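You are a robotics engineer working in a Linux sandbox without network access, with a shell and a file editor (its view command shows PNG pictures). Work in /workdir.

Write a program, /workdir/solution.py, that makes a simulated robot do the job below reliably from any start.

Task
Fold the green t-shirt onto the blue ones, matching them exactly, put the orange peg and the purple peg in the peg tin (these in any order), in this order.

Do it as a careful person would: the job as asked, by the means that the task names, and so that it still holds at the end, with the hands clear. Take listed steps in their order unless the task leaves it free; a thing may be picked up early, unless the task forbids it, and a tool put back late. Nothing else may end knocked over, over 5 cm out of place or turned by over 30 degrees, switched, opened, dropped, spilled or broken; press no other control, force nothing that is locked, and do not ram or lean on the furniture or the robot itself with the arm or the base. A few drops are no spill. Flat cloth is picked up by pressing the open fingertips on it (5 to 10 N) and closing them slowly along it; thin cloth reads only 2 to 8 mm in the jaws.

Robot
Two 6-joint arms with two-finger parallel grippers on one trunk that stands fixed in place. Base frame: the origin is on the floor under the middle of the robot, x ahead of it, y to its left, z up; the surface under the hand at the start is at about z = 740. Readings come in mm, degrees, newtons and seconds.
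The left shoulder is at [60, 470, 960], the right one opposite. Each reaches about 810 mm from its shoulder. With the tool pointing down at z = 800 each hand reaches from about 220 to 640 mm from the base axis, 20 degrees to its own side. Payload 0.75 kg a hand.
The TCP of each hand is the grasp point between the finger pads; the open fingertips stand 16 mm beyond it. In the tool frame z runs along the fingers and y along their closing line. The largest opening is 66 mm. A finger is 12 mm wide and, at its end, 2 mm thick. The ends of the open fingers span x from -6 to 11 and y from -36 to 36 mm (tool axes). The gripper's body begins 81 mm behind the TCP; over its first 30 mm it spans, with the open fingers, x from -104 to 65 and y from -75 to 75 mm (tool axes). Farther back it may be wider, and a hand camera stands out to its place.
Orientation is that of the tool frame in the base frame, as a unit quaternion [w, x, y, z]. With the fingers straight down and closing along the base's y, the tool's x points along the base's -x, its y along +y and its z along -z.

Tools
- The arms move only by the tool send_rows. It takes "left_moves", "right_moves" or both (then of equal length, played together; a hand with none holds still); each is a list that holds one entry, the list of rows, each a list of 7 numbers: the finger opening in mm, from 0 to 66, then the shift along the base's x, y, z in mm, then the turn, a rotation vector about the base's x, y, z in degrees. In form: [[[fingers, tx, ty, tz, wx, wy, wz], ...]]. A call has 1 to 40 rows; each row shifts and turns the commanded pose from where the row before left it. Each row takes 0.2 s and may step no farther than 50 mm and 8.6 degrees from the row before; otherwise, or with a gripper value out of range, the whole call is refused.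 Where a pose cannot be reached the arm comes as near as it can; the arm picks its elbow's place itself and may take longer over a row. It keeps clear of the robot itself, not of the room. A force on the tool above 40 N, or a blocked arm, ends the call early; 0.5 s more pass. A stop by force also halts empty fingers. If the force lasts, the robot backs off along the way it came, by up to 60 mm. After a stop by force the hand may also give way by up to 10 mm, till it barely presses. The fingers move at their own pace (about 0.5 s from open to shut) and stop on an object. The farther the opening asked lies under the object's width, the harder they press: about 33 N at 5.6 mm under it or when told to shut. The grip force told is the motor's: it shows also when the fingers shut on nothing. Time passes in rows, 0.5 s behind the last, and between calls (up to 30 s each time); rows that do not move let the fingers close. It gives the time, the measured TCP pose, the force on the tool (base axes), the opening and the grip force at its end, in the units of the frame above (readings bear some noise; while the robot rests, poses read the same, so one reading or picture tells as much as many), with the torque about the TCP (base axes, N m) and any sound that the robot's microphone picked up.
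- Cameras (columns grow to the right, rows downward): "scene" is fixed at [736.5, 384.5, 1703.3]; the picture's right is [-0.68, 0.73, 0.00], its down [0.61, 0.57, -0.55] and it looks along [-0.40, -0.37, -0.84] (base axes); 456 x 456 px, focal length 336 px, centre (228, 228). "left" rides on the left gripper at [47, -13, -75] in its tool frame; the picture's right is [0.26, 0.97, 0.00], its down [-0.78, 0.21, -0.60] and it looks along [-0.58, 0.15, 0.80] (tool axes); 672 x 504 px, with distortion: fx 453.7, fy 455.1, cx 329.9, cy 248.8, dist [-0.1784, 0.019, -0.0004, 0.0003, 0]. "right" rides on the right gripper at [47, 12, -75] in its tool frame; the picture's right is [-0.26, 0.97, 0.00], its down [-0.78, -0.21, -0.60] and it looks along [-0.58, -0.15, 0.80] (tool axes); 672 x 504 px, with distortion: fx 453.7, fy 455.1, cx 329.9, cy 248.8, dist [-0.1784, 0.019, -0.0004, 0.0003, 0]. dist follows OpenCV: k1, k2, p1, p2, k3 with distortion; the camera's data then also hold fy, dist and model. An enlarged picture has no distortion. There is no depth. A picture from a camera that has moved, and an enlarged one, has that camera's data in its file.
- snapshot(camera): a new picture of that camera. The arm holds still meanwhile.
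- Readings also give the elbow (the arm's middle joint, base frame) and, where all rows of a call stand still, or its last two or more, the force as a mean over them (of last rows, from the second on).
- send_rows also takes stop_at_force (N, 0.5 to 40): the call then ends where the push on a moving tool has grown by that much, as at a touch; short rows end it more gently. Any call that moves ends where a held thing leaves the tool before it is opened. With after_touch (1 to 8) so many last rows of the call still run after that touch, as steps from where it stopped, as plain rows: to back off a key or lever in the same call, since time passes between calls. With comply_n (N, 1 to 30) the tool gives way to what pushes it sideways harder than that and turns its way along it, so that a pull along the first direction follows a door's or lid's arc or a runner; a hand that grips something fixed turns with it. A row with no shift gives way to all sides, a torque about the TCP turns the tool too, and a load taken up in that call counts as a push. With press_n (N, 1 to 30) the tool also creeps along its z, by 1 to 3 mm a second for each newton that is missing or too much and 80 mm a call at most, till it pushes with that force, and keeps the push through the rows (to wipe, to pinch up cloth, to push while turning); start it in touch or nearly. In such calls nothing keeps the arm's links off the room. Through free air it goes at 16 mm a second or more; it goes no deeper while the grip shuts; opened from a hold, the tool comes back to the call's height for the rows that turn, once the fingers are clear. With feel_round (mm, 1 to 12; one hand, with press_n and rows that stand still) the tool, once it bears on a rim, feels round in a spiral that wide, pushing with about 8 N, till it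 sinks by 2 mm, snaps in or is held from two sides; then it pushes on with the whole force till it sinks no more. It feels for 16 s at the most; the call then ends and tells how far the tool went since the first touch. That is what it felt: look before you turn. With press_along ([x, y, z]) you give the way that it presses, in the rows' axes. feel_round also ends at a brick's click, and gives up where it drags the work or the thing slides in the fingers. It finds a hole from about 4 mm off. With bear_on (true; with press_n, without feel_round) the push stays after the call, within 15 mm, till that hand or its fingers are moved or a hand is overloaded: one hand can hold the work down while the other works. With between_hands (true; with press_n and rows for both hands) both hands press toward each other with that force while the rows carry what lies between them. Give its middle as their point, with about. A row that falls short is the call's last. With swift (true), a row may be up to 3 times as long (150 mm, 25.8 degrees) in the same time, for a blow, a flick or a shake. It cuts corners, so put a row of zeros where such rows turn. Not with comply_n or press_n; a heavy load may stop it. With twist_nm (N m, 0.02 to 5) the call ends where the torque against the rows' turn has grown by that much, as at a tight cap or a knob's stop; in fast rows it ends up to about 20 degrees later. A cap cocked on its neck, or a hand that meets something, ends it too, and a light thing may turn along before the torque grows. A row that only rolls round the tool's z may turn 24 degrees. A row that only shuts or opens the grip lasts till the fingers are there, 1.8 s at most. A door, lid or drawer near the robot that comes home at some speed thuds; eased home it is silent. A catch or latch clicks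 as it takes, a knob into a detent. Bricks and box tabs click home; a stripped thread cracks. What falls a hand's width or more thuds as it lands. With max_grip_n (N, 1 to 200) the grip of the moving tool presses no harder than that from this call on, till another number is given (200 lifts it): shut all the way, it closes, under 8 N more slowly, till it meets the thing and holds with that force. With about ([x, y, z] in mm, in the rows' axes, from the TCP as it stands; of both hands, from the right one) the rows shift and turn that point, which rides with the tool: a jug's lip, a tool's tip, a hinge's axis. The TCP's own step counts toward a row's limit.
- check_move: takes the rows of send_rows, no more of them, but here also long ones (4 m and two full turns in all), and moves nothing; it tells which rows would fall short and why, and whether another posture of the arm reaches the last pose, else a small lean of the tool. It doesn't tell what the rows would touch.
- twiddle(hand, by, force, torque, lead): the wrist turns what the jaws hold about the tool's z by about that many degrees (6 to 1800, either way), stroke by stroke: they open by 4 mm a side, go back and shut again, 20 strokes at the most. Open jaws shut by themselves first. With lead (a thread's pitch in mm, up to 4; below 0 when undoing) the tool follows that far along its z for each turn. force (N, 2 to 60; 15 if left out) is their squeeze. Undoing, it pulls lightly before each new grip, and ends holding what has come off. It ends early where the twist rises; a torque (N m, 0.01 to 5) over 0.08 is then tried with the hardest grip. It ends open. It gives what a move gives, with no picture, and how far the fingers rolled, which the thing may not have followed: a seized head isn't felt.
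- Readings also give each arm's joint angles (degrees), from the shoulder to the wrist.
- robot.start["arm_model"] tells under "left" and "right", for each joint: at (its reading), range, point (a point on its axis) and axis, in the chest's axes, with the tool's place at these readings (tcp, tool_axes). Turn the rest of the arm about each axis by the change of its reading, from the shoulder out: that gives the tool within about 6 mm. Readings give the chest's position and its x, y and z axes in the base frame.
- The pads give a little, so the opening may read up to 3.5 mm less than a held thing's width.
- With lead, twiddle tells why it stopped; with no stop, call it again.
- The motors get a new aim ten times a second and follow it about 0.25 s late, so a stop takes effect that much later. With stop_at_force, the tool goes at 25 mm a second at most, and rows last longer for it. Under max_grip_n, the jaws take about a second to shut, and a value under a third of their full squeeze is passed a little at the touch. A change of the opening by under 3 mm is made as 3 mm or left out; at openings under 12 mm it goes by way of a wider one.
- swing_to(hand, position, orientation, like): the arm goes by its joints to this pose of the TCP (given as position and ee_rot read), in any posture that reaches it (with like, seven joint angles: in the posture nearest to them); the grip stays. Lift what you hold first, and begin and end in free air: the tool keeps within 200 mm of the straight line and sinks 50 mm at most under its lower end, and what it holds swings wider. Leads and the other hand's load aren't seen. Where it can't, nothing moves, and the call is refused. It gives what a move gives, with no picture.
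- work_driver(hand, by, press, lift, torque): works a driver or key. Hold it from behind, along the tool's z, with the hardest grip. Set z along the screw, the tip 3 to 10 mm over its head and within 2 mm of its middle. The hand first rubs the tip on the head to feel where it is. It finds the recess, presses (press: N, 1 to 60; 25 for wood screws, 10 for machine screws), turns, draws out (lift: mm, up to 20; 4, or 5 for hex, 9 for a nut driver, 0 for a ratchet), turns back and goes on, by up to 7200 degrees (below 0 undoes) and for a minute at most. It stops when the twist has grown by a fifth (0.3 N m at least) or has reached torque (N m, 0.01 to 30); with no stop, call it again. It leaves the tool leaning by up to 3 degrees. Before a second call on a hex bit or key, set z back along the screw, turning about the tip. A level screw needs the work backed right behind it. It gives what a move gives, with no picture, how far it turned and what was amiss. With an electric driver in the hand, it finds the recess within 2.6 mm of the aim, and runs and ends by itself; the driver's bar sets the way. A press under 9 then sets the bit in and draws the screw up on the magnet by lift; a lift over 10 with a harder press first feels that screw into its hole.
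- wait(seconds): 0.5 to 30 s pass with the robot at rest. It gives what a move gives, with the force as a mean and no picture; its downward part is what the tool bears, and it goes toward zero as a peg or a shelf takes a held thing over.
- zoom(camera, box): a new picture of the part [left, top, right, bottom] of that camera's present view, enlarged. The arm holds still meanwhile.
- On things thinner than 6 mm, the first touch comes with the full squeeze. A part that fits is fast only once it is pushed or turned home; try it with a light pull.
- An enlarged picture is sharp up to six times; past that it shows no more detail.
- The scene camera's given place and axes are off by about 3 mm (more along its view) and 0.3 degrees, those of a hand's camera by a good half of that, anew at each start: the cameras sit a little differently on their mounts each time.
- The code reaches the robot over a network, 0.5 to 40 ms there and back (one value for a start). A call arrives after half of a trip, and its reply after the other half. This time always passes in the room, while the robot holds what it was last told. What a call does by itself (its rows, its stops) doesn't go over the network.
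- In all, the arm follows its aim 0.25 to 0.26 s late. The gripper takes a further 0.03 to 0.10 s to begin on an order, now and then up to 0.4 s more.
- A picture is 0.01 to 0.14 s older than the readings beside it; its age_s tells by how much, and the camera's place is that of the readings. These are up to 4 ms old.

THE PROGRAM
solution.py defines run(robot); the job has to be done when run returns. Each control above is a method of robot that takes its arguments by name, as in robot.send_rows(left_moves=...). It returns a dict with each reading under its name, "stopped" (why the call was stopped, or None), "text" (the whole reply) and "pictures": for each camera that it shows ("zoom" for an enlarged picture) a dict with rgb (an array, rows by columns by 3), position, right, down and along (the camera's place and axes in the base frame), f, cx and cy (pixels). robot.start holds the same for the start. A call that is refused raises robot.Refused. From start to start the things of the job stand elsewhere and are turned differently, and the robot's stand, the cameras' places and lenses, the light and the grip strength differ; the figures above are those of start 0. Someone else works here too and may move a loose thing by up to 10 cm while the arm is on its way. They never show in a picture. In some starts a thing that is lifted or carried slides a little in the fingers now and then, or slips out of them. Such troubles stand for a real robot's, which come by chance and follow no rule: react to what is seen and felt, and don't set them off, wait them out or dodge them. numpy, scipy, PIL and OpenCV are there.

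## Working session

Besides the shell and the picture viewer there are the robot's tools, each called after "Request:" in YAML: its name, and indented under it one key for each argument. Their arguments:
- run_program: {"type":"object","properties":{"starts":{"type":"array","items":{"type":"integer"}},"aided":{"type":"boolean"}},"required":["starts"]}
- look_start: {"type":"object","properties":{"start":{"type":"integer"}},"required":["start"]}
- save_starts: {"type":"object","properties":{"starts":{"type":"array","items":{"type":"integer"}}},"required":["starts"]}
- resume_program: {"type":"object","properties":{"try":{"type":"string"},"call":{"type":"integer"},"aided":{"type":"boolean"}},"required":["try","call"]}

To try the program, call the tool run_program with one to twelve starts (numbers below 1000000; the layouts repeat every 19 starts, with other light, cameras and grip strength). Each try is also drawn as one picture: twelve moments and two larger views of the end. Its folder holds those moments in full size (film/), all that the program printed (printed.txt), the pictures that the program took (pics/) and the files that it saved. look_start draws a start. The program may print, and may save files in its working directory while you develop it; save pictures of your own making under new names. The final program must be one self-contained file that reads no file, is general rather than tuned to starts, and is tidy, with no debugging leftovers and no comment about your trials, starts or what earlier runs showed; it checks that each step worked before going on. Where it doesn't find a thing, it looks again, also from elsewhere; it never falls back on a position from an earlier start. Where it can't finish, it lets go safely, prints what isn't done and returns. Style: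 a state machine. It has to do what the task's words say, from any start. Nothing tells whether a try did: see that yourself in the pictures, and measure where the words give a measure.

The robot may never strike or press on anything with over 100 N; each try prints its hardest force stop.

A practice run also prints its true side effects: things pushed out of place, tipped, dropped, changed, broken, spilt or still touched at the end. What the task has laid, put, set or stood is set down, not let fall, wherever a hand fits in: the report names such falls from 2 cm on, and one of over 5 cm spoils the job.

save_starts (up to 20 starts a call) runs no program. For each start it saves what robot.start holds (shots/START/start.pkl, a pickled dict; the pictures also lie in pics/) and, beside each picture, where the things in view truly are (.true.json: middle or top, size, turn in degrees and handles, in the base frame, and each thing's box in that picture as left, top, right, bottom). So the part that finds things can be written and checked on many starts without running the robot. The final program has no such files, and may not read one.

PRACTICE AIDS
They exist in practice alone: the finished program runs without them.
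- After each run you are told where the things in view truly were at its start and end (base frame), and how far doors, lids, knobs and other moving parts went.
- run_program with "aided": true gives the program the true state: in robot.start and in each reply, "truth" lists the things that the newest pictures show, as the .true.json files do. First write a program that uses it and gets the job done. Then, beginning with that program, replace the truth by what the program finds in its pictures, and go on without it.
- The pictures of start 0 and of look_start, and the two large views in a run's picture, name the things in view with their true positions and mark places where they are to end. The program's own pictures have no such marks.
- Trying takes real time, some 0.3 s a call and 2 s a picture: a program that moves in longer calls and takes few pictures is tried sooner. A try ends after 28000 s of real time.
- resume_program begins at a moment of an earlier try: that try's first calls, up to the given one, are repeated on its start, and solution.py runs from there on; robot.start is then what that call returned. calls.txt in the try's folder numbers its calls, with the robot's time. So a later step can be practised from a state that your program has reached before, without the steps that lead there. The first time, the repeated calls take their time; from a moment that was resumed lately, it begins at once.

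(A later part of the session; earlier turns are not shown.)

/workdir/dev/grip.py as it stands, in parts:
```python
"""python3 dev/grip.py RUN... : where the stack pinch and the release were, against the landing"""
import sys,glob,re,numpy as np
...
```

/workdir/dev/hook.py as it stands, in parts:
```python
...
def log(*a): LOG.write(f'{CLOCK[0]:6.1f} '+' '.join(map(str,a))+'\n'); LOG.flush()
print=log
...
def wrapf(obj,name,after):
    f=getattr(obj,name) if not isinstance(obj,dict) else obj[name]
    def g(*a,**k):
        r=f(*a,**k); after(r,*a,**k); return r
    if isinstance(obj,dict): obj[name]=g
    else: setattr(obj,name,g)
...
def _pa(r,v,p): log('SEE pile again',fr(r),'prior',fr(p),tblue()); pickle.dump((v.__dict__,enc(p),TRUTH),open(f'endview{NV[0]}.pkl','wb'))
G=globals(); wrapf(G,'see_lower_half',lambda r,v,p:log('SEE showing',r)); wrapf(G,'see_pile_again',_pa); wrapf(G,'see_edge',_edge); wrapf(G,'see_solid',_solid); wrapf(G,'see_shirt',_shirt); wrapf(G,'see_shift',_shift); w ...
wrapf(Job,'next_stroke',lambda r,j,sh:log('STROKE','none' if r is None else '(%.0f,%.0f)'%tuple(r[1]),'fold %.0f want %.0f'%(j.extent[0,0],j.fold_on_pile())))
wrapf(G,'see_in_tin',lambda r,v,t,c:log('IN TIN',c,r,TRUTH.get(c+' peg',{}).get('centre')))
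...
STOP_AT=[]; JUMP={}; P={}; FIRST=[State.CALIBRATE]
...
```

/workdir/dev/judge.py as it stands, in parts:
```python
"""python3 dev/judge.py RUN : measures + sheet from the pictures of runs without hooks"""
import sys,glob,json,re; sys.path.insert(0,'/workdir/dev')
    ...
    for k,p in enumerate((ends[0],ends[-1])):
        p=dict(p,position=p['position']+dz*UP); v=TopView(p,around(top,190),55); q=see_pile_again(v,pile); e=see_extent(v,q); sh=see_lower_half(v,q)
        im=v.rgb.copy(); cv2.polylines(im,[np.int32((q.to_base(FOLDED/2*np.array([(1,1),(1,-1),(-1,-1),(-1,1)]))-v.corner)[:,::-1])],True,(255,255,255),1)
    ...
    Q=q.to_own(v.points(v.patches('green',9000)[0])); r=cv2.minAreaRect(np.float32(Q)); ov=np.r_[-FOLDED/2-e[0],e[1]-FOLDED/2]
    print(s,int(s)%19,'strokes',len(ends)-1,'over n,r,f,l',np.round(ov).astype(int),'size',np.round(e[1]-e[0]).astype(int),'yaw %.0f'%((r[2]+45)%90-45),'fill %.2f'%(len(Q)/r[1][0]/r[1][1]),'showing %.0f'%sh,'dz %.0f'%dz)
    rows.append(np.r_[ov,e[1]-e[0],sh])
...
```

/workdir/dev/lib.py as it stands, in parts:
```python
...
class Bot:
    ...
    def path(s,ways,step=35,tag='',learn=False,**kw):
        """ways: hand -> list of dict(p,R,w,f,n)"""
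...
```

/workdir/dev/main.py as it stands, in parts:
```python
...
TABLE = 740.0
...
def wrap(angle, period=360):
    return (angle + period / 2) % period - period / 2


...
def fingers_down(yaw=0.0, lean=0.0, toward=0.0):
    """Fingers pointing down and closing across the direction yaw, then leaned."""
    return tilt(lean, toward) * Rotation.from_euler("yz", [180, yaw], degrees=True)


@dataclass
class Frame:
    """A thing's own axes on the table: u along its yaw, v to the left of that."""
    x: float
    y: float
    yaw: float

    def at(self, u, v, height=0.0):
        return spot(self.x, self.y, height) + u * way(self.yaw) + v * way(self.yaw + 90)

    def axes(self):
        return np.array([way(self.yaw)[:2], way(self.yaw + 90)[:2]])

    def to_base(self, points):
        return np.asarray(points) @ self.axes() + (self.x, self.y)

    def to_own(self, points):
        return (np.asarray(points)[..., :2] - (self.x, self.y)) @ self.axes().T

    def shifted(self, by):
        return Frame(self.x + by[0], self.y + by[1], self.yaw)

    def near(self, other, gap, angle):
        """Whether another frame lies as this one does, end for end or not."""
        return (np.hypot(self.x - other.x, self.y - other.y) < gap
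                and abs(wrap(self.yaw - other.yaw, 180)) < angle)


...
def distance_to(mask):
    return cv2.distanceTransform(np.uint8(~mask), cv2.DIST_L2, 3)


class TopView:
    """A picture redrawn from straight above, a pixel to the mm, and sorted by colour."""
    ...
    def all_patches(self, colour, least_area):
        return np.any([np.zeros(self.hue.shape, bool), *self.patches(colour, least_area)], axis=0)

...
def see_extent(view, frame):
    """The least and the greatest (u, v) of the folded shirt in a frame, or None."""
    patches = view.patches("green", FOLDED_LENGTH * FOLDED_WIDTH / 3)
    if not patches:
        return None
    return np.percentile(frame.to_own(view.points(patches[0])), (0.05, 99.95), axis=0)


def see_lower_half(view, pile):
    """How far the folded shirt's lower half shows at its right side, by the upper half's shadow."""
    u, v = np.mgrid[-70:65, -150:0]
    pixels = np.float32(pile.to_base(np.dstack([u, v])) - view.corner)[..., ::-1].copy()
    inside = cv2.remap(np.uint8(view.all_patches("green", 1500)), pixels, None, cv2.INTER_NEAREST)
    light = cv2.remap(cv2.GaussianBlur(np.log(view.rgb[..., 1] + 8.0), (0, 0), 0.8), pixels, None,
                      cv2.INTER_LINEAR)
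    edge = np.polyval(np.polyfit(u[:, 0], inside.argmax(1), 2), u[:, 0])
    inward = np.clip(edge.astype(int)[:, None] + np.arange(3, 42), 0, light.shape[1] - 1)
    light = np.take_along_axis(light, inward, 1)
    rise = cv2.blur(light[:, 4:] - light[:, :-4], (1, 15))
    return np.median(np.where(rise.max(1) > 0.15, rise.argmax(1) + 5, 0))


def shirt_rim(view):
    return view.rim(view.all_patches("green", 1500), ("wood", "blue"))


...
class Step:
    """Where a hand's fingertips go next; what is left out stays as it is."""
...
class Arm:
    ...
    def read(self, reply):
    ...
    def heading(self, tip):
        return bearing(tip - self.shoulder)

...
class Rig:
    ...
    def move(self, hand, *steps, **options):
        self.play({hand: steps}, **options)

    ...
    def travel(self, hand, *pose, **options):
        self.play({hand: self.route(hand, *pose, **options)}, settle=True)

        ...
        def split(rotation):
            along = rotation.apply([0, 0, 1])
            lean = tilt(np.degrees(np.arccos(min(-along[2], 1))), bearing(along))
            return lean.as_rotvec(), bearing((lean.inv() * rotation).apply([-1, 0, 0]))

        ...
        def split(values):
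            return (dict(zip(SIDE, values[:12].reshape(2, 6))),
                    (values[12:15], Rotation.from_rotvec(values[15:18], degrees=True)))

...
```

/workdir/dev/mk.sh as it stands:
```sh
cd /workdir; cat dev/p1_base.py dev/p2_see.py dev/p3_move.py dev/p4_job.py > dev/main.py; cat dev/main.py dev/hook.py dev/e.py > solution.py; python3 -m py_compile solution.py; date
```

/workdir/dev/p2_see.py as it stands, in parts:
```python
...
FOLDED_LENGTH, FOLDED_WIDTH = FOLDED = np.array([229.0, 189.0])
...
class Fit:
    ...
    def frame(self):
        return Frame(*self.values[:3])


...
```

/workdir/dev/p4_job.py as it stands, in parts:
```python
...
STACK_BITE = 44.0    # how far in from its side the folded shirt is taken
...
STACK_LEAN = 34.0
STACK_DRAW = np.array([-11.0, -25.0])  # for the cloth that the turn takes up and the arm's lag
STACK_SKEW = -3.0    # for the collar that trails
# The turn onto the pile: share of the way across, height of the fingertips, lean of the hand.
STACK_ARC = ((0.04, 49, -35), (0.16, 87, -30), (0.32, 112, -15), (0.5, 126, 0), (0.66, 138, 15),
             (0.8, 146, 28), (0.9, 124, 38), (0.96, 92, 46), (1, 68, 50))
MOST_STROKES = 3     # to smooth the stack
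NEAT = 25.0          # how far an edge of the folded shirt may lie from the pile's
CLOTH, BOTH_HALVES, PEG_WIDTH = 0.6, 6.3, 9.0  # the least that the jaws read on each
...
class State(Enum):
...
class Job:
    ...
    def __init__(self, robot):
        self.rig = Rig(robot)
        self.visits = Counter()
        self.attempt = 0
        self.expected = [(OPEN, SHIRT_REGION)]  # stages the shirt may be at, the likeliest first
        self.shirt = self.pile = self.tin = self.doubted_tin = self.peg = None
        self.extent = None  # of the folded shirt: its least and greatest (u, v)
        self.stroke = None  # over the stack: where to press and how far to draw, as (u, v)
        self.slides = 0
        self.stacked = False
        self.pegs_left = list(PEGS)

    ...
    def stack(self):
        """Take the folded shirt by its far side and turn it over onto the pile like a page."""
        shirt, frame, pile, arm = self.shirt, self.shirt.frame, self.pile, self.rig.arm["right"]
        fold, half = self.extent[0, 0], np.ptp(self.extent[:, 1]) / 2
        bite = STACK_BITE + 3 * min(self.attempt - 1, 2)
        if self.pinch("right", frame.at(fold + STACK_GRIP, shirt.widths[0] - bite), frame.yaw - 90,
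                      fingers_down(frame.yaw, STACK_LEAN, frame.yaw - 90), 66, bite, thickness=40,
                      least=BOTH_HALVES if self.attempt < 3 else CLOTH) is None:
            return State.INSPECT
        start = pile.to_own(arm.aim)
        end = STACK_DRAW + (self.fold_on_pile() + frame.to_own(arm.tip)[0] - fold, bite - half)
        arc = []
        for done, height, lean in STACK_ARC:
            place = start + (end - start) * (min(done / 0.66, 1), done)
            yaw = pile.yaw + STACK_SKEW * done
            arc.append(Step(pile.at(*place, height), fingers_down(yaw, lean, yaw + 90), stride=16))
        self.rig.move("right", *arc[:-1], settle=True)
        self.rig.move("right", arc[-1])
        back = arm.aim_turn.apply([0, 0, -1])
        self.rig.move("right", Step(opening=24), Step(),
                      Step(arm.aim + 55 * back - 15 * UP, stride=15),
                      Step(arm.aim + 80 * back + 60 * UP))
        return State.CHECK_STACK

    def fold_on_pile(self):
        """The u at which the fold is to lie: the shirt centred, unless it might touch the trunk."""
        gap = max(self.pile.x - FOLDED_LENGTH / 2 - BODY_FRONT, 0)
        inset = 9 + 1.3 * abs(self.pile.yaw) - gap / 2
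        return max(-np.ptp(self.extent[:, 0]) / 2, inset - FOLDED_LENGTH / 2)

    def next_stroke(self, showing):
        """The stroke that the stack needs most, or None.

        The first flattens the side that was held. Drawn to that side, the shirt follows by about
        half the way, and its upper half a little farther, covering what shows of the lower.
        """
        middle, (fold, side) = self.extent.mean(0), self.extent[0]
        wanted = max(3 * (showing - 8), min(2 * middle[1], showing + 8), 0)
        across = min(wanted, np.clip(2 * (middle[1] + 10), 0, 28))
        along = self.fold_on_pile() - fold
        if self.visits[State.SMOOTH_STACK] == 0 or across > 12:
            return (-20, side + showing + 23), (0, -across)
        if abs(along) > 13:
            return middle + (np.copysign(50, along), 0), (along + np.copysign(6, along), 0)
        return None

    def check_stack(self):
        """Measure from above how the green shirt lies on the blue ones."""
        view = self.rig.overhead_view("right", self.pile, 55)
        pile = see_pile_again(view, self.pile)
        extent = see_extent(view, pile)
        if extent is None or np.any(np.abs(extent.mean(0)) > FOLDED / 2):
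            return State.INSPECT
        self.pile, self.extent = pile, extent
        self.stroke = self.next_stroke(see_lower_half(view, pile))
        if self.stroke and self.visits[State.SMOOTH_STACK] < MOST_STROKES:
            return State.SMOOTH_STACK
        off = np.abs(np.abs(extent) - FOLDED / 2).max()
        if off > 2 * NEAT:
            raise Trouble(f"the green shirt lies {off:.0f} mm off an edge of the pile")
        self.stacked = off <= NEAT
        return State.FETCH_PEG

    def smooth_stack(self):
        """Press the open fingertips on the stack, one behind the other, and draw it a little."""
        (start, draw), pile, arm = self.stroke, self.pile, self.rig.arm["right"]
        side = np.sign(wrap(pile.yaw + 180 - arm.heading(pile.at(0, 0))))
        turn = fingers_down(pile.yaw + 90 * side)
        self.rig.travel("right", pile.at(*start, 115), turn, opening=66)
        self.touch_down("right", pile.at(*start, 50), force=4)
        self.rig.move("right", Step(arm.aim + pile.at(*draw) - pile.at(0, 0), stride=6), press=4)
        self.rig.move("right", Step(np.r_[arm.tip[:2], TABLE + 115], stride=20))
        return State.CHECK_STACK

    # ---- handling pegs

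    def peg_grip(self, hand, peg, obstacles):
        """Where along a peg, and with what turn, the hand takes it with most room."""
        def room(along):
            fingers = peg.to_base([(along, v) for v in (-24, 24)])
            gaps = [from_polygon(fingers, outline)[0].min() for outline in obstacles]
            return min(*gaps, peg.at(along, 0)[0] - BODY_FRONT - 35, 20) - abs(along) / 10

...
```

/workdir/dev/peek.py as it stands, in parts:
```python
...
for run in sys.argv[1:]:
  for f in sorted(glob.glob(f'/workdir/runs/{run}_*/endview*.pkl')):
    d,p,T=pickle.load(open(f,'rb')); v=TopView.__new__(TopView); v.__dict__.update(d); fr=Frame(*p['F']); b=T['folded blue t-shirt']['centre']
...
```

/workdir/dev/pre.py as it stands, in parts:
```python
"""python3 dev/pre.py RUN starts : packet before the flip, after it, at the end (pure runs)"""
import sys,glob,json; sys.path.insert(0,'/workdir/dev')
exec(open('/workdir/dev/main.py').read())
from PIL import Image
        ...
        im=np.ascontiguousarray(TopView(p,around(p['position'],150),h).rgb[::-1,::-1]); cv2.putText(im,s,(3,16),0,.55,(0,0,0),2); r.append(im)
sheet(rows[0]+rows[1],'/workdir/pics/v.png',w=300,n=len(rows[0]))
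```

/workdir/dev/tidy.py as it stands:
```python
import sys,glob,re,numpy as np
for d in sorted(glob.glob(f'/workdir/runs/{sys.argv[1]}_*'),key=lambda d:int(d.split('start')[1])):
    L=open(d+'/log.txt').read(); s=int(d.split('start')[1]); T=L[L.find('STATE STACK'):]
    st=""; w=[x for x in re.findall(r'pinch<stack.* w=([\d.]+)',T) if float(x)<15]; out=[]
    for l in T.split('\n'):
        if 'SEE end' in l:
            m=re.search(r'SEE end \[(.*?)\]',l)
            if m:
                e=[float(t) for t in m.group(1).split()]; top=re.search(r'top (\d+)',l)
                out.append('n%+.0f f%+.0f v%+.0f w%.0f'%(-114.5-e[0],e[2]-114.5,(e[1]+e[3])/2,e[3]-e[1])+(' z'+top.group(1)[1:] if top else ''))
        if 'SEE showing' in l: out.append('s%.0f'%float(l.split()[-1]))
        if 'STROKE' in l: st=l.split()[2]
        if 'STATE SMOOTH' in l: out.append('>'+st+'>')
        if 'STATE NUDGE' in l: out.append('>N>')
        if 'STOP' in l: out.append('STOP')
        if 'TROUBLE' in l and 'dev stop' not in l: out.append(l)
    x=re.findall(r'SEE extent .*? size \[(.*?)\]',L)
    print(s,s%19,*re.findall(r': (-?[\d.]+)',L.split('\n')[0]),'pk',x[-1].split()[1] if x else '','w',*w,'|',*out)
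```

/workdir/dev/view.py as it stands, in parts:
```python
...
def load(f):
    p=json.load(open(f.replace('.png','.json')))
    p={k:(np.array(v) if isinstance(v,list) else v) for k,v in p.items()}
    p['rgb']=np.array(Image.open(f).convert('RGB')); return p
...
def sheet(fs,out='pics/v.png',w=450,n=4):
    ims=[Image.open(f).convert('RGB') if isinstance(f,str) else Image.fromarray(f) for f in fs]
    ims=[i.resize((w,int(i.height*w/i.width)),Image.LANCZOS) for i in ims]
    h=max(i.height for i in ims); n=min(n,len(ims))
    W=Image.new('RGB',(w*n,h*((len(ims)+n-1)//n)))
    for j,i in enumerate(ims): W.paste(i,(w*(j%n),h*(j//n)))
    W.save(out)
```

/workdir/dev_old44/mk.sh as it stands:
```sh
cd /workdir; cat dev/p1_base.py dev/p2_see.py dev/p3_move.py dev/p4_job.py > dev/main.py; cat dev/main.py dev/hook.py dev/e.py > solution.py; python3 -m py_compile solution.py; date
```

```bash
cd /workdir; for d in runs/049_* runs/046_*; do echo -n "${d: -3} "; grep -E ' stack<run|pinch<stack|travel<pinch' $d/log.txt | tail -6 | grep -o 'e=\[[^]]*\]' | tr -d '.\n' | tr -s ' '; echo; done; grep -h -A1 'STACK_ARC = ' runs/034_start506/solution.py
```

```text
556 e=[ 8 7 -3]e=[-0 -2 -2]e=[5 9 5]e=[ 7 -1 -1]e=[ 3 -2 1]e=[-3 5 4]
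559 e=[ 5 5 -6]e=[ 1 -1 -3]e=[ 5 11 7]e=[12 -8 -7]e=[14 -8 -6]e=[ 5 -11 -5]
564 e=[ 7 6 -7]e=[-1 0 -5]e=[6 2 4]e=[ 3 -7 3]e=[ 5 -6 4]e=[ 1 -1 7]
568 e=[ 2 4 -8]e=[-2 0 -7]e=[4 1 5]e=[ 5 -13 3]e=[ 5 -8 4]e=[ 2 -5 6]
569 e=[ 7 9 -8]e=[ 0 -1 -6]e=[5 7 5]e=[ 7 -11 -6]e=[ 5 -7 -5]e=[-1 -2 -1]
575 e=[ 8 8 -3]e=[-1 -2 -5]e=[6 6 4]e=[ 4 -3 -1]e=[ 3 -3 -0]e=[-3 2 1]
576 e=[ 7 7 -7]e=[-1 0 -3]e=[6 3 6]e=[ 1 -8 4]e=[ 1 -2 3]e=[-2 0 4]
592 e=[ 8 7 -7]e=[-1 -1 -4]e=[6 4 2]e=[ 2 -5 1]e=[ 2 -3 1]e=[-2 -0 2]
597 e=[ 6 6 -5]e=[ 0 -1 -4]e=[3 9 5]e=[ 8 -6 -5]e=[10 -8 -5]e=[ 1 -5 -1]
598 e=[ 5 8 -7]e=[-1 0 -4]e=[7 3 7]e=[ 5 -7 1]e=[ 3 -3 1]e=[-2 -0 3]
599 e=[ 4 5 -7]e=[ 0 -1 -4]e=[4 3 5]e=[ 4 -6 -2]e=[ 5 -5 0]e=[-2 -4 2]
600 e=[ 4 7 -10]e=[-3 -1 -6]e=[6 4 8]e=[ 8 -14 3]e=[ 10 -15 3]e=[ -2 -13 4]
570 e=[ 2 6 -8]e=[ 0 -0 -4]e=[4 8 5]e=[10 -3 -5]e=[10 -4 -6]e=[ 4 -2 -2]
571 e=[ 7 7 -5]e=[ 1 -1 -4]e=[3 8 5]e=[ 8 2 -2]e=[ 9 -1 -2]e=[0 1 2]
572 e=[ 4 6 -5]e=[-1 -2 -5]e=[4 8 6]e=[13 -3 -2]e=[15 -5 -3]e=[ 6 -4 2]
575 e=[ 8 8 -5]e=[-1 -2 -6]e=[5 5 4]e=[ 3 0 -0]e=[ 2 -2 0]e=[-4 2 2]
576 e=[ 7 7 -7]e=[-1 0 -3]e=[6 4 4]e=[ 2 -3 3]e=[ 2 -1 2]e=[-3 3 3]
578 e=[ 4 2 -6]e=[ 2 -1 -5]e=[2 8 6]e=[11 -7 0]e=[ 7 -5 -0]e=[-1 -4 2]
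580 e=[ 4 7 -7]e=[-1 0 -3]e=[6 3 7]e=[ 8 -6 2]e=[ 6 -4 3]e=[ 1 -2 5]
582 e=[ 3 5 -6]e=[-1 -1 -3]e=[2 7 5]e=[11 -0 -5]e=[14 -2 -5]e=[ 4 -0 -1]
583 e=[ 7 5 -7]e=[-1 -2 -5]e=[ 5 -1 3]e=[ 5 -4 2]e=[ 2 -3 0]e=[-4 -1 4]
585 e=[ 3 7 -12]e=[-0 0 -6]e=[7 6 5]e=[ 5 -11 -1]e=[ 5 -13 -2]e=[-3 -8 3]
587 e=[ 5 6 -8]e=[-1 -0 -5]e=[7 4 5]e=[ 6 -2 -2]e=[ 3 -1 -0]e=[-6 3 3]
588 e=[ 6 6 -8]e=[-0 -2 -4]e=[4 5 5]e=[ 8 -7 0]e=[ 4 -3 1]e=[-2 1 4]
STACK_ARC = ((0.04, 0.4, -35), (0.16, 0.75, -30), (0.32, 0.95, -15), (0.5, 1, 0),
             (0.66, 0.95, 15), (0.82, 0.72, 32))
```

```bash
cd /workdir; cat > /tmp/cr.py <<'E'
import sys,glob,pickle,re; sys.path.insert(0,'/workdir/dev')
exec(open('/workdir/dev/main.py').read())
from view import sheet
def see_creases(view, pile, edge):
    """Points of the stack's top, below the collar, where the shading changes as on a crease."""
    light = cv2.GaussianBlur(np.log(view.rgb[..., 1] + 8.0), (0, 0), 1.5)
    steep = np.hypot(*np.gradient(light)) > TH
    points = pile.to_own(view.points(steep & (distance_to(~view.colour["green"]) > 7)))
    return points[(points[:, 0] < 25) & (points[:, 1] > edge + 14) & (points[:,1]<40)]
TH=float(sys.argv[1]); out=[]
for d in sorted(sum([glob.glob(f'/workdir/runs/{r}_*') for r in ('037','044','045','046','049')],[])):
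    fs=sorted(glob.glob(d+'/endview*.pkl'),key=lambda f:int(re.search(r'view(\d+)',f).group(1)))
    for k,f in enumerate(fs[:2]):
        vd,p,T=pickle.load(open(f,'rb')); v=TopView.__new__(TopView); v.__dict__.update(vd); pile=Frame(*p['F'])
        e=see_extent(v,pile)
        if e is None: continue
        sh=see_lower_half(v,pile); P=see_creases(v,pile,e[0,1]+sh); P=P[P[:,0]>e[0,0]+18]
        im=v.rgb.copy(); q=np.int32(pile.to_base(P)-v.corner); 
        if len(q): im[q[::3,0],q[::3,1]]=(255,0,255)
        im=np.ascontiguousarray(im[::-1,::-1][55:-55,55:-55]); cv2.putText(im,f'{d[14:17]}_{d[-3:]}.{k} {len(P)}',(3,16),0,.5,(0,0,0),2); out.append((len(P),im))
out.sort(key=lambda t:-t[0]); print([o[0] for o in out])
sheet([o[1] for o in out[:18]],'/workdir/pics/v.png',w=266,n=6)
E
python3 /tmp/cr.py 0.03
```

```text
[866, 740, 657, 636, 619, 608, 498, 413, 376, 330, 328, 307, 292, 273, 252, 233, 227, 217, 213, 210, 206, 201, 199, 199, 191, 189, 177, 170, 161, 150, 133, 126, 121, 121, 121, 111, 104, 85, 81, 77, 76, 64, 62, 58, 58, 53, 47, 45, 45, 45, 45, 44, 42, 40, 35, 34, 34, 34, 33, 32, 31, 29, 28, 26, 25, 25, 24, 23, 21, 21, 18, 17, 17, 16, 15, 12, 11, 10, 8, 7, 6, 6, 5, 4, 4, 4, 3, 3, 2, 2, 2, 0, 0, 0, 0, 0, 0, 0, 0, 0, 0, 0, 0, 0, 0, 0, 0, 0]
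```

View /workdir/pics/v.png

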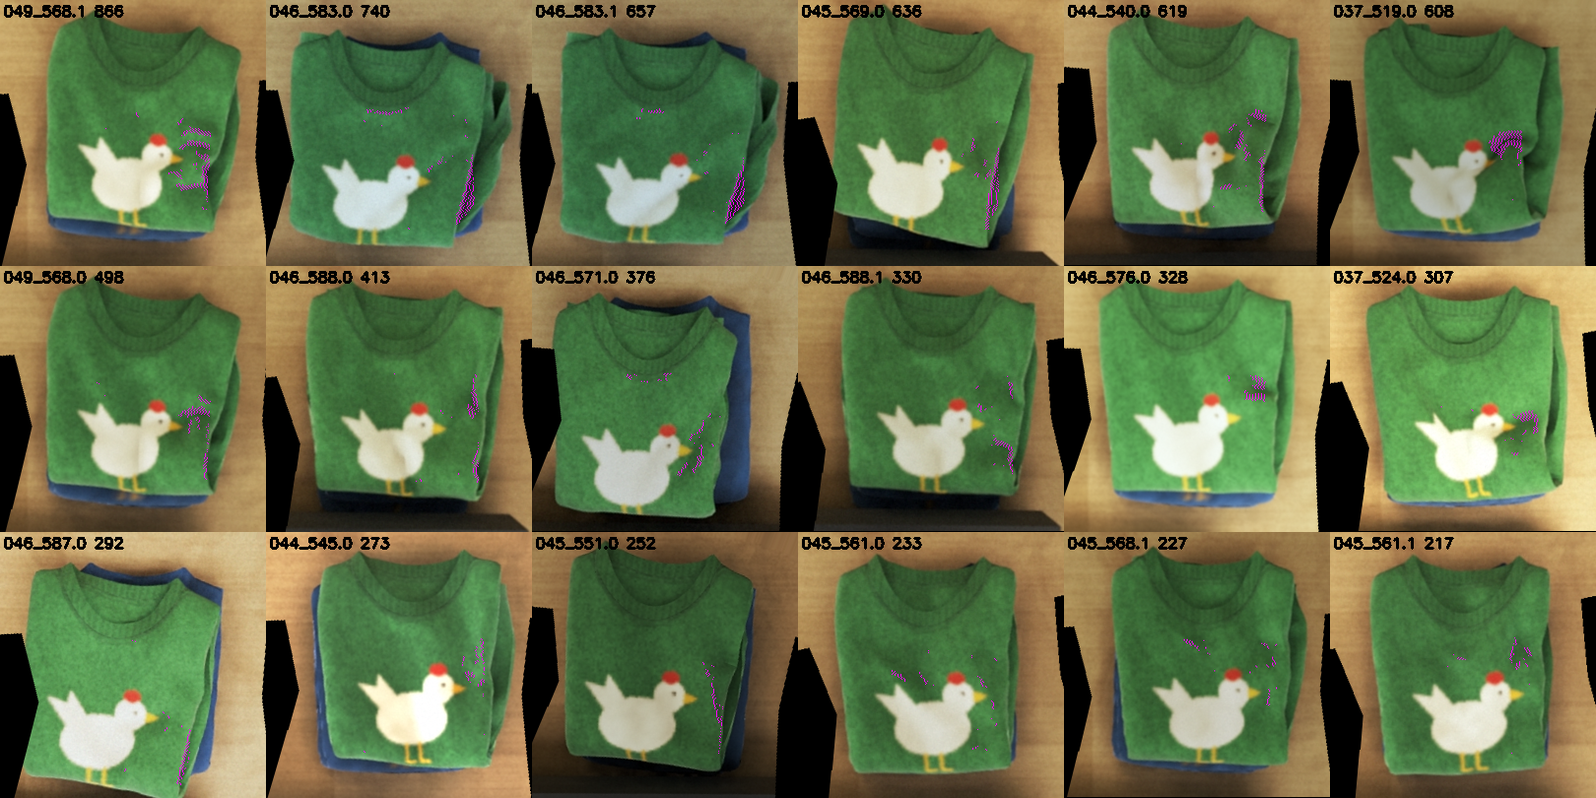

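```bash
cd /workdir; python3 - <<'E'
import re
s=open('dev/p2_see.py').read()
a=s.index('def see_lower_half'); b=s.index('def shirt_rim')
new='''@dataclass
class HeldSide:
    """How the stacked shirt lies at its right side, where it was held."""
    edge: float     # v at which its upper half ends
    showing: float  # how far its lower half shows beyond that
    creased: bool


def see_held_side(view, pile):
    """The right side of the stack, by its shading: the upper half's edge casts a shadow."""
    u, v = np.mgrid[-70:65, -150:30]
    pixels = np.float32(pile.to_base(np.dstack([u, v])) - view.corner)[..., ::-1].copy()
    inside, plain, light = (cv2.remap(np.float32(layer), pixels, None, cv2.INTER_LINEAR) for layer in
                            (view.all_patches("green", 1500), distance_to(~view.colour["green"]),
                             np.log(view.rgb[..., 1] + 8.0)))
    rim = np.polyval(np.polyfit(u[:, 0], (inside > 0.5).argmax(1), 2), u[:, 0])[:, None]
    inward = np.clip(rim.astype(int) + np.arange(3, 42), 0, light.shape[1] - 1)
    border = np.take_along_axis(cv2.GaussianBlur(light, (0, 0), 0.8), inward, 1)
    rise = cv2.blur(border[:, 4:] - border[:, :-4], (1, 15))
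    showing = np.median(np.where(rise.max(1) > 0.15, rise.argmax(1) + 5, 0))
    edge = v[:, :1] + rim + showing
    steep = np.hypot(*np.gradient(cv2.GaussianBlur(light, (0, 0), 1.5))) > 0.03
    creases = steep & (plain > 7) & (v > edge + 12) & (u < 25)
    return HeldSide(edge[u[:, 0] < 25].mean(), showing, creases.sum())


'''
open('/tmp/new_see.py','w').write(new)
E
cat > /tmp/cr.py <<'E'
import sys,glob,pickle,re; sys.path.insert(0,'/workdir/dev')
exec(open('/workdir/dev/main.py').read()); exec(open('/tmp/new_see.py').read())
from view import sheet
out=[]; D=[]
for d in sorted(sum([glob.glob(f'/workdir/runs/{r}_*') for r in ('037','044','045','046','049')],[])):
    fs=sorted(glob.glob(d+'/endview*.pkl'),key=lambda f:int(re.search(r'view(\d+)',f).group(1)))
    for k,f in enumerate(fs[:2]):
        vd,p,T=pickle.load(open(f,'rb')); v=TopView.__new__(TopView); v.__dict__.update(vd); pile=Frame(*p['F'])
        e=see_extent(v,pile)
        if e is None: continue
        h=see_held_side(v,pile); D.append((h.edge-e[0,1]-h.showing,h.showing-see_lower_half(v,pile)))
        im=v.rgb.copy(); cv2.polylines(im,[np.int32((pile.to_base([(-53,h.edge),(13,h.edge)])-v.corner)[:,::-1])],False,(255,0,255),1)
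        im=np.ascontiguousarray(im[::-1,::-1][55:-55,55:-55]); cv2.putText(im,f'{d[14:17]}_{d[-3:]}.{k} {h.creased}',(3,16),0,.5,(0,0,0),2); out.append((int(h.creased),im))
out.sort(key=lambda t:-t[0]); print([o[0] for o in out][:40],np.mean(D,0),np.std(D,0),np.max(D,0))
sheet([o[1] for o in out[:12]],'/workdir/pics/v.png',w=266,n=6)
E
python3 /tmp/cr.py
```

```text
[695, 603, 380, 365, 343, 304, 238, 231, 226, 220, 206, 202, 181, 169, 151, 134, 131, 112, 110, 93, 91, 90, 88, 76, 65, 62, 58, 56, 54, 52, 52, 51, 48, 46, 41, 40, 39, 36, 35, 35] [ 6.2746908  -0.01851852] [3.03473492 0.13481685] [16.3120902  0.       ]
```

View /workdir/pics/v.png

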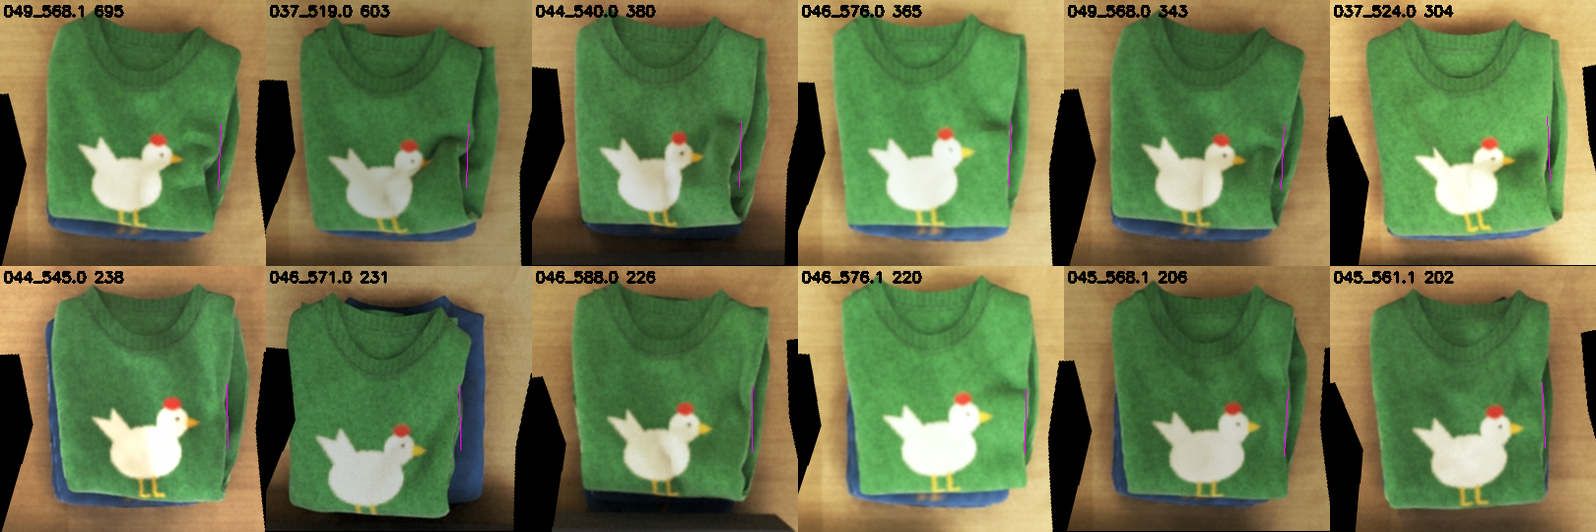

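```bash
cd /workdir; mkdir -p dev/old49; cp dev/p*.py dev/old49/; python3 - <<'E'
s=open('dev/p2_see.py').read()
a=s.index('def see_lower_half'); b=s.index('def shirt_rim')
new='''@dataclass
class HeldSide:
    """How the stacked shirt lies at its right side, where it was held."""
    edge: float     # v at which its upper half ends
    showing: float  # how far its lower half shows beyond that
    creases: int    # the area of the upper half, in square mm, that is shaded as creases are


def see_held_side(view, pile):
    """The right side of the stack, by its shading: the upper half's edge casts a shadow."""
    u, v = np.mgrid[-70:65, -150:30]
    pixels = np.float32(pile.to_base(np.dstack([u, v])) - view.corner)[..., ::-1].copy()
    layers = (view.all_patches("green", 1500), distance_to(~view.colour["green"]),
              np.log(view.rgb[..., 1] + 8.0))
    inside, plain, light = (cv2.remap(np.float32(layer), pixels, None, cv2.INTER_LINEAR)
                            for layer in layers)
    rim = np.polyval(np.polyfit(u[:, 0], (inside > 0.5).argmax(1), 2), u[:, :1])
    inward = np.clip(rim.astype(int) + np.arange(3, 42), 0, light.shape[1] - 1)
    border = np.take_along_axis(cv2.GaussianBlur(light, (0, 0), 0.8), inward, 1)
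    rise = cv2.blur(border[:, 4:] - border[:, :-4], (1, 15))
    showing = np.median(np.where(rise.max(1) > 0.15, rise.argmax(1) + 5, 0))
    edge, below_collar = v[:, :1] + rim + showing, u[:, :1] < 25
    steep = np.hypot(*np.gradient(cv2.GaussianBlur(light, (0, 0), 1.5))) > 0.03
    creases = steep & (plain > 7) & (v > edge + 12) & below_collar
    return HeldSide(edge[below_collar].mean(), showing, creases.sum())


'''
open('dev/p2_see.py','w').write(s[:a]+new+s[b:])

s=open('dev/p4_job.py').read()
def rep(a,b):
    global s
    assert s.count(a)==1,a
    s=s.replace(a,b)
rep('''STACK_DRAW = np.array([-11.0, -25.0])  # for the cloth that the turn takes up and the arm's lag
''','''STACK_DRAW = np.array([-4.0, -17.0])  # for the cloth that the turn takes up
''')
rep('''STACK_ARC = ((0.04, 49, -35), (0.16, 87, -30), (0.32, 112, -15), (0.5, 126, 0), (0.66, 138, 15),
             (0.8, 146, 28), (0.9, 124, 38), (0.96, 92, 46), (1, 68, 50))
MOST_STROKES = 3     # to smooth the stack
''','''STACK_LEGS = (((0.04, 49, -35), (0.16, 87, -30), (0.32, 112, -13), (0.5, 126, 8), (0.66, 138, 28),
               (0.79, 142, 45)), ((0.88, 112, 58), (0.93, 91, 65)), ((0.97, 75, 68), (1, 65, 68)))
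STROKE_HEIGHT = 57.0  # of fingertips that bear lightly on the stack
MOST_STROKES = 4
CREASED = 300        # square mm of creases that call for another stroke
''')
rep('''        self.stroke = None  # over the stack: where to press and how far to draw, as (u, v)
''','''        self.stroke = None  # over the stack: its start and its draw, as (u, v), and its force
''')
a=s.index('        start = pile.to_own(arm.aim)\n'); b=s.index('        back = arm.aim_turn.apply([0, 0, -1])')
s=s[:a]+'''        start, (u, v) = pile.to_own(arm.aim), frame.to_own(arm.tip)
        end = STACK_DRAW + (self.fold_on_pile() + u - fold, self.extent[:, 1].mean() - v)
        miss = np.zeros(3)
        for leg in STACK_LEGS:
            steps = []
            for done, height, lean in leg:
                place = start + (end - start) * (min(done / 0.66, 1), done)
                yaw = pile.yaw + STACK_SKEW * done
                turn = fingers_down(yaw, lean, yaw + 90)
                steps.append(Step(pile.at(*place, height) - miss, turn, stride=16))
            self.rig.move("right", *steps)
            miss = arm.tip - arm.aim
'''+s[b:]
rep('''        fold, half = self.extent[0, 0], np.ptp(self.extent[:, 1]) / 2
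        bite = STACK_BITE + 3 * min(self.attempt - 1, 2)
''','''        fold, bite = self.extent[0, 0], STACK_BITE + 3 * min(self.attempt - 1, 2)
''')
a=s.index('    def next_stroke'); b=s.index('    def check_stack')
s=s[:a]+'''    def next_stroke(self, side):
        """The stroke that the stack needs most, or None.

        A light one smooths the side that was held. Under a firm one the whole shirt follows by
        about half the way, and its upper half a little farther, covering what shows of the lower.
        """
        middle = self.extent.mean(0)
        if side.creases > CREASED or self.visits[State.SMOOTH_STACK] == 0:
            length = np.clip(min(14 + 1.5 * side.showing, 24 + 1.6 * middle[1]), 14, 40)
            length = 45 if side.creases > CREASED else length
            return (-20, side.edge + 8 + length), (0, -length), None
        wanted = max(3 * (side.showing - 8), min(2 * middle[1], side.showing + 8))
        across = min(wanted, 2 * (middle[1] + 15), 30)
        if across > 12:
            return (-20, side.edge + 22), (0, -across), 4
        along = self.fold_on_pile() - self.extent[0, 0]
        off = np.abs(np.abs(self.extent[:, 0]) - FOLDED_LENGTH / 2).max()
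        if abs(along) > (5 if off > NEAT - 6 else 13):
            length = min(12 + 1.3 * abs(along), 35)
            return middle + (np.copysign(50, along), 0), (np.copysign(length, along), 0), 4
        return None

'''+s[b:]
rep('self.next_stroke(see_lower_half(view, pile))','self.next_stroke(see_held_side(view, pile))')
a=s.index('    def smooth_stack'); b=s.index('    # ---- handling pegs')
s=s[:a]+'''    def smooth_stack(self):
        """Set the open fingertips on the stack, one behind the other, and draw them over it."""
        (start, draw, force), pile, arm = self.stroke, self.pile, self.rig.arm["right"]
        side = np.sign(wrap(pile.yaw + 180 - arm.heading(pile.at(0, 0))))
        turn = fingers_down(pile.yaw + 90 * side)
        self.rig.travel("right", pile.at(*start, 115), turn, opening=66)
        self.rig.move("right", Step(pile.at(*start, STROKE_HEIGHT), stride=15), settle=True)
        if force:
            self.rig.move("right", Step(rows=5), press=force)
        self.rig.move("right", Step(arm.aim + pile.at(*draw) - pile.at(0, 0), stride=7), press=force)
        self.rig.move("right", Step(np.r_[arm.tip[:2], TABLE + 115], stride=20))
        return State.CHECK_STACK

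'''+s[b:]
open('dev/p4_job.py','w').write(s)

h=open('dev/hook.py').read()
h=h.replace("wrapf(G,'see_lower_half',lambda r,v,p:log('SEE showing',r))","wrapf(G,'see_held_side',lambda r,v,p:log('SEE creases',r.creases,'edge %.0f'%r.edge,'SEE showing',r.showing))")
h=h.replace("'(%.0f,%.0f)'%tuple(r[1])","('P' if r[2] else 'L')+'(%.0f,%.0f)'%tuple(r[1])")
open('dev/hook.py','w').write(h)
t=open('dev/tidy.py').read()
t=t.replace("out.append('s%.0f'%float(l.split()[-1]))","out.append('s%.0f'%float(l.split()[-1])+(' c'+l.split()[3] if 'creases' in l else ''))")
open('dev/tidy.py','w').write(t)
g=open('dev/grip.py').read().replace('S[1]','S[-2]'); open('dev/grip.py','w').write(g)
j=open('dev/judge.py').read().replace("sh=see_lower_half(v,q)","hs=see_held_side(v,q); sh=hs.showing").replace("'showing %.0f'%sh,","'showing %.0f'%sh,'creases',hs.creases,"); open('dev/judge.py','w').write(j)
E
cat > dev/e.py <<'E'
def setup():
    STOP_AT.append('FETCH_PEG')
E
sh dev/mk.sh; cat dev/fake.py | head -63
```

```text
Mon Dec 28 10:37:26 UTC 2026
"""offline kinematic dry run: python3 dev/fake.py LAYOUT  (ideal arm, pictures are the start's)"""
import sys,os,pickle,builtins,copy
k=int(sys.argv[1]); d=f'/tmp/x_start{k}'; os.makedirs(d,exist_ok=True); os.chdir(d); os.system('rm -f top_* mark_*')
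exec(open('/workdir/solution.py').read())
class Fake:
    class Refused(Exception): pass
    def __init__(s):
        s.start=pickle.load(open(f'/workdir/shots/{k%19}/start.pkl','rb')); s.r=dict(s.start); s.k={h:Arm(h,s.start) for h in SIDE}; s.worst=0
    def send_rows(s,**kw):
        for h in SIDE:
            for r in kw.get(h+'_moves',[[]])[0]:
                assert np.linalg.norm(r[1:4])<=50 and np.linalg.norm(r[4:])<=8.6 and 0<=r[0]<=66,r
            if h+'_moves' in kw:
                a=JOB[0].rig.arm[h]; p,R,_=a.forward(a.aim_joints); q=Rotation.from_matrix(R).as_quat(); n=len(kw[h+'_moves'][0])
                s.r[h+'_position']=list(p); s.r[h+'_ee_rot']=[q[3],*q[:3]]; j=np.zeros(7); j[JOINTS]=a.aim_joints; s.r[h+'_joint angles']=list(j)
                s.r[h+'_width']=max(a.opening,15 if JOB[0].stacked else 7)
        s.r['clock']+=.2*n+.5; return dict(s.r)
    def zoom(s,**kw): return dict(pictures=dict(zoom=s.start['pictures']['scene']))
    def snapshot(s,camera): return dict(pictures={camera:s.start['pictures']['scene']})
_row=Arm.row
def row(s,tip,turn,o):
    q0=s.aim_joints.copy(); r=_row(s,tip,turn,o); p,R,_=s.forward(s.aim_joints); e=np.linalg.norm(p+R@FINGERTIPS-tip); er=np.degrees((Rotation.from_matrix(R)*s.within_reach(tip,turn)[1].inv()).magnitude())
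    c=tip+Rotation.from_matrix(R).apply(HAND_CORNERS); hit=((c[:,0]<190)&(c[:,2]<848)).any() or c[:,2].min()<748
    if e>2 or er>3 or hit or np.abs(s.aim_joints-q0).max()>26: log('   !!',s.hand,tip,s.aim_joints,f'e={e:.0f} er={er:.0f} dq={np.abs(s.aim_joints-q0).max():.0f} hit={hit} low={c[:,2].min():.0f}')
    return r
Arm.row=row
_fs=see_shirt
def see_shirt(v,stage):
    s=JOB[0]
    if stage is OPEN:
        r=_fs(v,stage)
        if s.shirt is not None: r.frame=s.shirt.frame.shifted(s.pull_needed())
        return r
    f=s.shirt.frame; mid=v.corner+np.array(v.hue.shape)/2
    return Shirt(stage,f if stage is not PACKET else Frame(*mid,s.pile.yaw if s.pile else f.yaw),np.array([88.]*stage.widths),1,np.zeros((1,2))+500)
Job.room_for=lambda s,p:100
Rig.calibrate=lambda *a:True
see_edge=lambda *a:np.zeros(3)
see_shift=lambda *a:np.zeros(3)
see_extent=lambda *a:np.array([[-110,-95.],[110,95]])
see_pile_again=lambda v,p:p
_spl=see_pile
see_pile=lambda v:JOB[0].pile or _spl(v)
see_tin_again=lambda v,t:t
see_in_tin=lambda v,t,c:c==JOB[0].peg[0]
PG={}
_fp=Job.find_peg
def fp(s,c):
    if c not in PG: PG[c]=_fp(s,c)
    s.rig.park(PEG_REGIONS[0]); return PG[c]
Job.find_peg=fp
_sp=see_peg
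see_peg=lambda v,c:PG.get(c) or _sp(v,c)
_set=Job.set_peg
def sp(s,h,place): _set(s,h,place); PG[s.peg[0]]=Frame(*place[:2],PG[s.peg[0]].yaw)
Job.set_peg=sp
_np=Arm.note_press
def np_(s):
    if s.aim[2]>TABLE+55: s.tip=s.tip-50*UP; s.push=0
    _np(s)
Arm.note_press=np_
if len(sys.argv)>2: FIRST[0]=State[sys.argv[2]]
run(Fake())
```

```bash
cd /workdir; for k in 0 6 9; do python3 dev/fake.py $k 2>&1 | tail -3; grep -A40 'STATE STACK' /tmp/x_start$k/log.txt | grep -E '!!|stack<|STROKE|TROUBLE|Error|creases' | cut -c1-130; done; awk 'length>100' dev/main.py
```

```text
 155.7   stack<run r tip=[ 317. -433.  882.] e=[ 0. -0. -0.] Fz=0 w=7 
 157.2   stack<run r tip=[ 313. -476.  831.] e=[-0.  0.  0.] Fz=0 w=7 
 158.3   stack<run r tip=[ 311. -498.  805.] e=[-0.  0.  0.] Fz=0 w=7 
 160.6   stack<run r tip=[ 300. -571.  895.] e=[-0.  0. -0.] Fz=0 w=24.0 
 167.9 SEE creases 0 edge -150 SEE showing 0.0
 167.9 STROKE L(0,-14) fold -110 want -99
 172.9   smooth_stack<run r tip=[ 261. -560.  797.] e=[-0.  0. -0.] Fz=0 w=66.0 
 174.0   smooth_stack<run r tip=[ 259. -574.  797.] e=[-0. -0. -0.] Fz=0 w=66.0 
 175.1   smooth_stack<run r tip=[ 259. -574.  855.] e=[-0.  0. -0.] Fz=0 w=66.0 
 178.8 SEE creases 0 edge -150 SEE showing 0.0
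 178.8 STROKE none fold -110 want -99
 178.8 TROUBLE dev stop ['putting the orange peg in the tin', 'putting the purple peg in the tin']
 168.3   stack<run r tip=[ 370. -554.  882.] e=[-0. -0. -0.] Fz=0 w=7 
 169.8   stack<run r tip=[ 367. -597.  831.] e=[-0.  0.  0.] Fz=0 w=7 
 170.9   stack<run r tip=[ 365. -618.  805.] e=[-0.  0.  0.] Fz=0 w=7 
 173.2   stack<run r tip=[ 355. -692.  895.] e=[-0.  0. -0.] Fz=0 w=24.0 
 179.5 SEE creases 0 edge -150 SEE showing 0.0
 179.5 STROKE L(0,-14) fold -110 want -110
 184.5   smooth_stack<run r tip=[ 327. -682.  797.] e=[-0.  0. -0.] Fz=0 w=66.0 
 185.6   smooth_stack<run r tip=[ 326. -696.  797.] e=[-0. -0. -0.] Fz=0 w=66.0 
 186.7   smooth_stack<run r tip=[ 326. -696.  855.] e=[-0.  0. -0.] Fz=0 w=66.0 
 190.4 SEE creases 0 edge -150 SEE showing 0.0
 190.4 STROKE none fold -110 want -110
 190.4 TROUBLE dev stop ['putting the orange peg in the tin', 'putting the purple peg in the tin']
 151.4   stack<run r tip=[ 363. -491.  882.] e=[-0. -0. -0.] Fz=-0 w=7 
 152.9   stack<run r tip=[ 362. -534.  831.] e=[-0.  0.  0.] Fz=-0 w=7 
 154.0   stack<run r tip=[ 361. -556.  805.] e=[-0.  0.  0.] Fz=-0 w=7 
 156.3   stack<run r tip=[ 355. -630.  895.] e=[-0.  0. -0.] Fz=-0 w=24.0 
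 162.0 SEE creases 0 edge -150 SEE showing 0.0
 162.0 STROKE L(0,-14) fold -110 want -110
 167.0   smooth_stack<run r tip=[ 326. -622.  797.] e=[-0.  0. -0.] Fz=-0 w=66.0 
 168.1   smooth_stack<run r tip=[ 326. -636.  797.] e=[-0. -0. -0.] Fz=-0 w=66.0 
 169.2   smooth_stack<run r tip=[ 326. -636.  855.] e=[-0.  0. -0.] Fz=-0 w=66.0 
 172.9 SEE creases 0 edge -150 SEE showing 0.0
 172.9 STROKE none fold -110 want -110
 172.9 TROUBLE dev stop ['putting the orange peg in the tin', 'putting the purple peg in the tin']
        self.rig.move("right", Step(arm.aim + pile.at(*draw) - pile.at(0, 0), stride=7), press=force)
```

```bash
cd /workdir; python3 - <<'E'
s=open('dev/p4_job.py').read()
a='''        self.rig.move("right", Step(arm.aim + pile.at(*draw) - pile.at(0, 0), stride=7), press=force)
'''
b='''        end = arm.aim + pile.at(*draw) - pile.at(0, 0)
        self.rig.move("right", Step(end, stride=7), press=force)
'''
assert a in s; open('dev/p4_job.py','w').write(s.replace(a,b))
E
sh dev/mk.sh
```

```text
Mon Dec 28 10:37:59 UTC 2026
```

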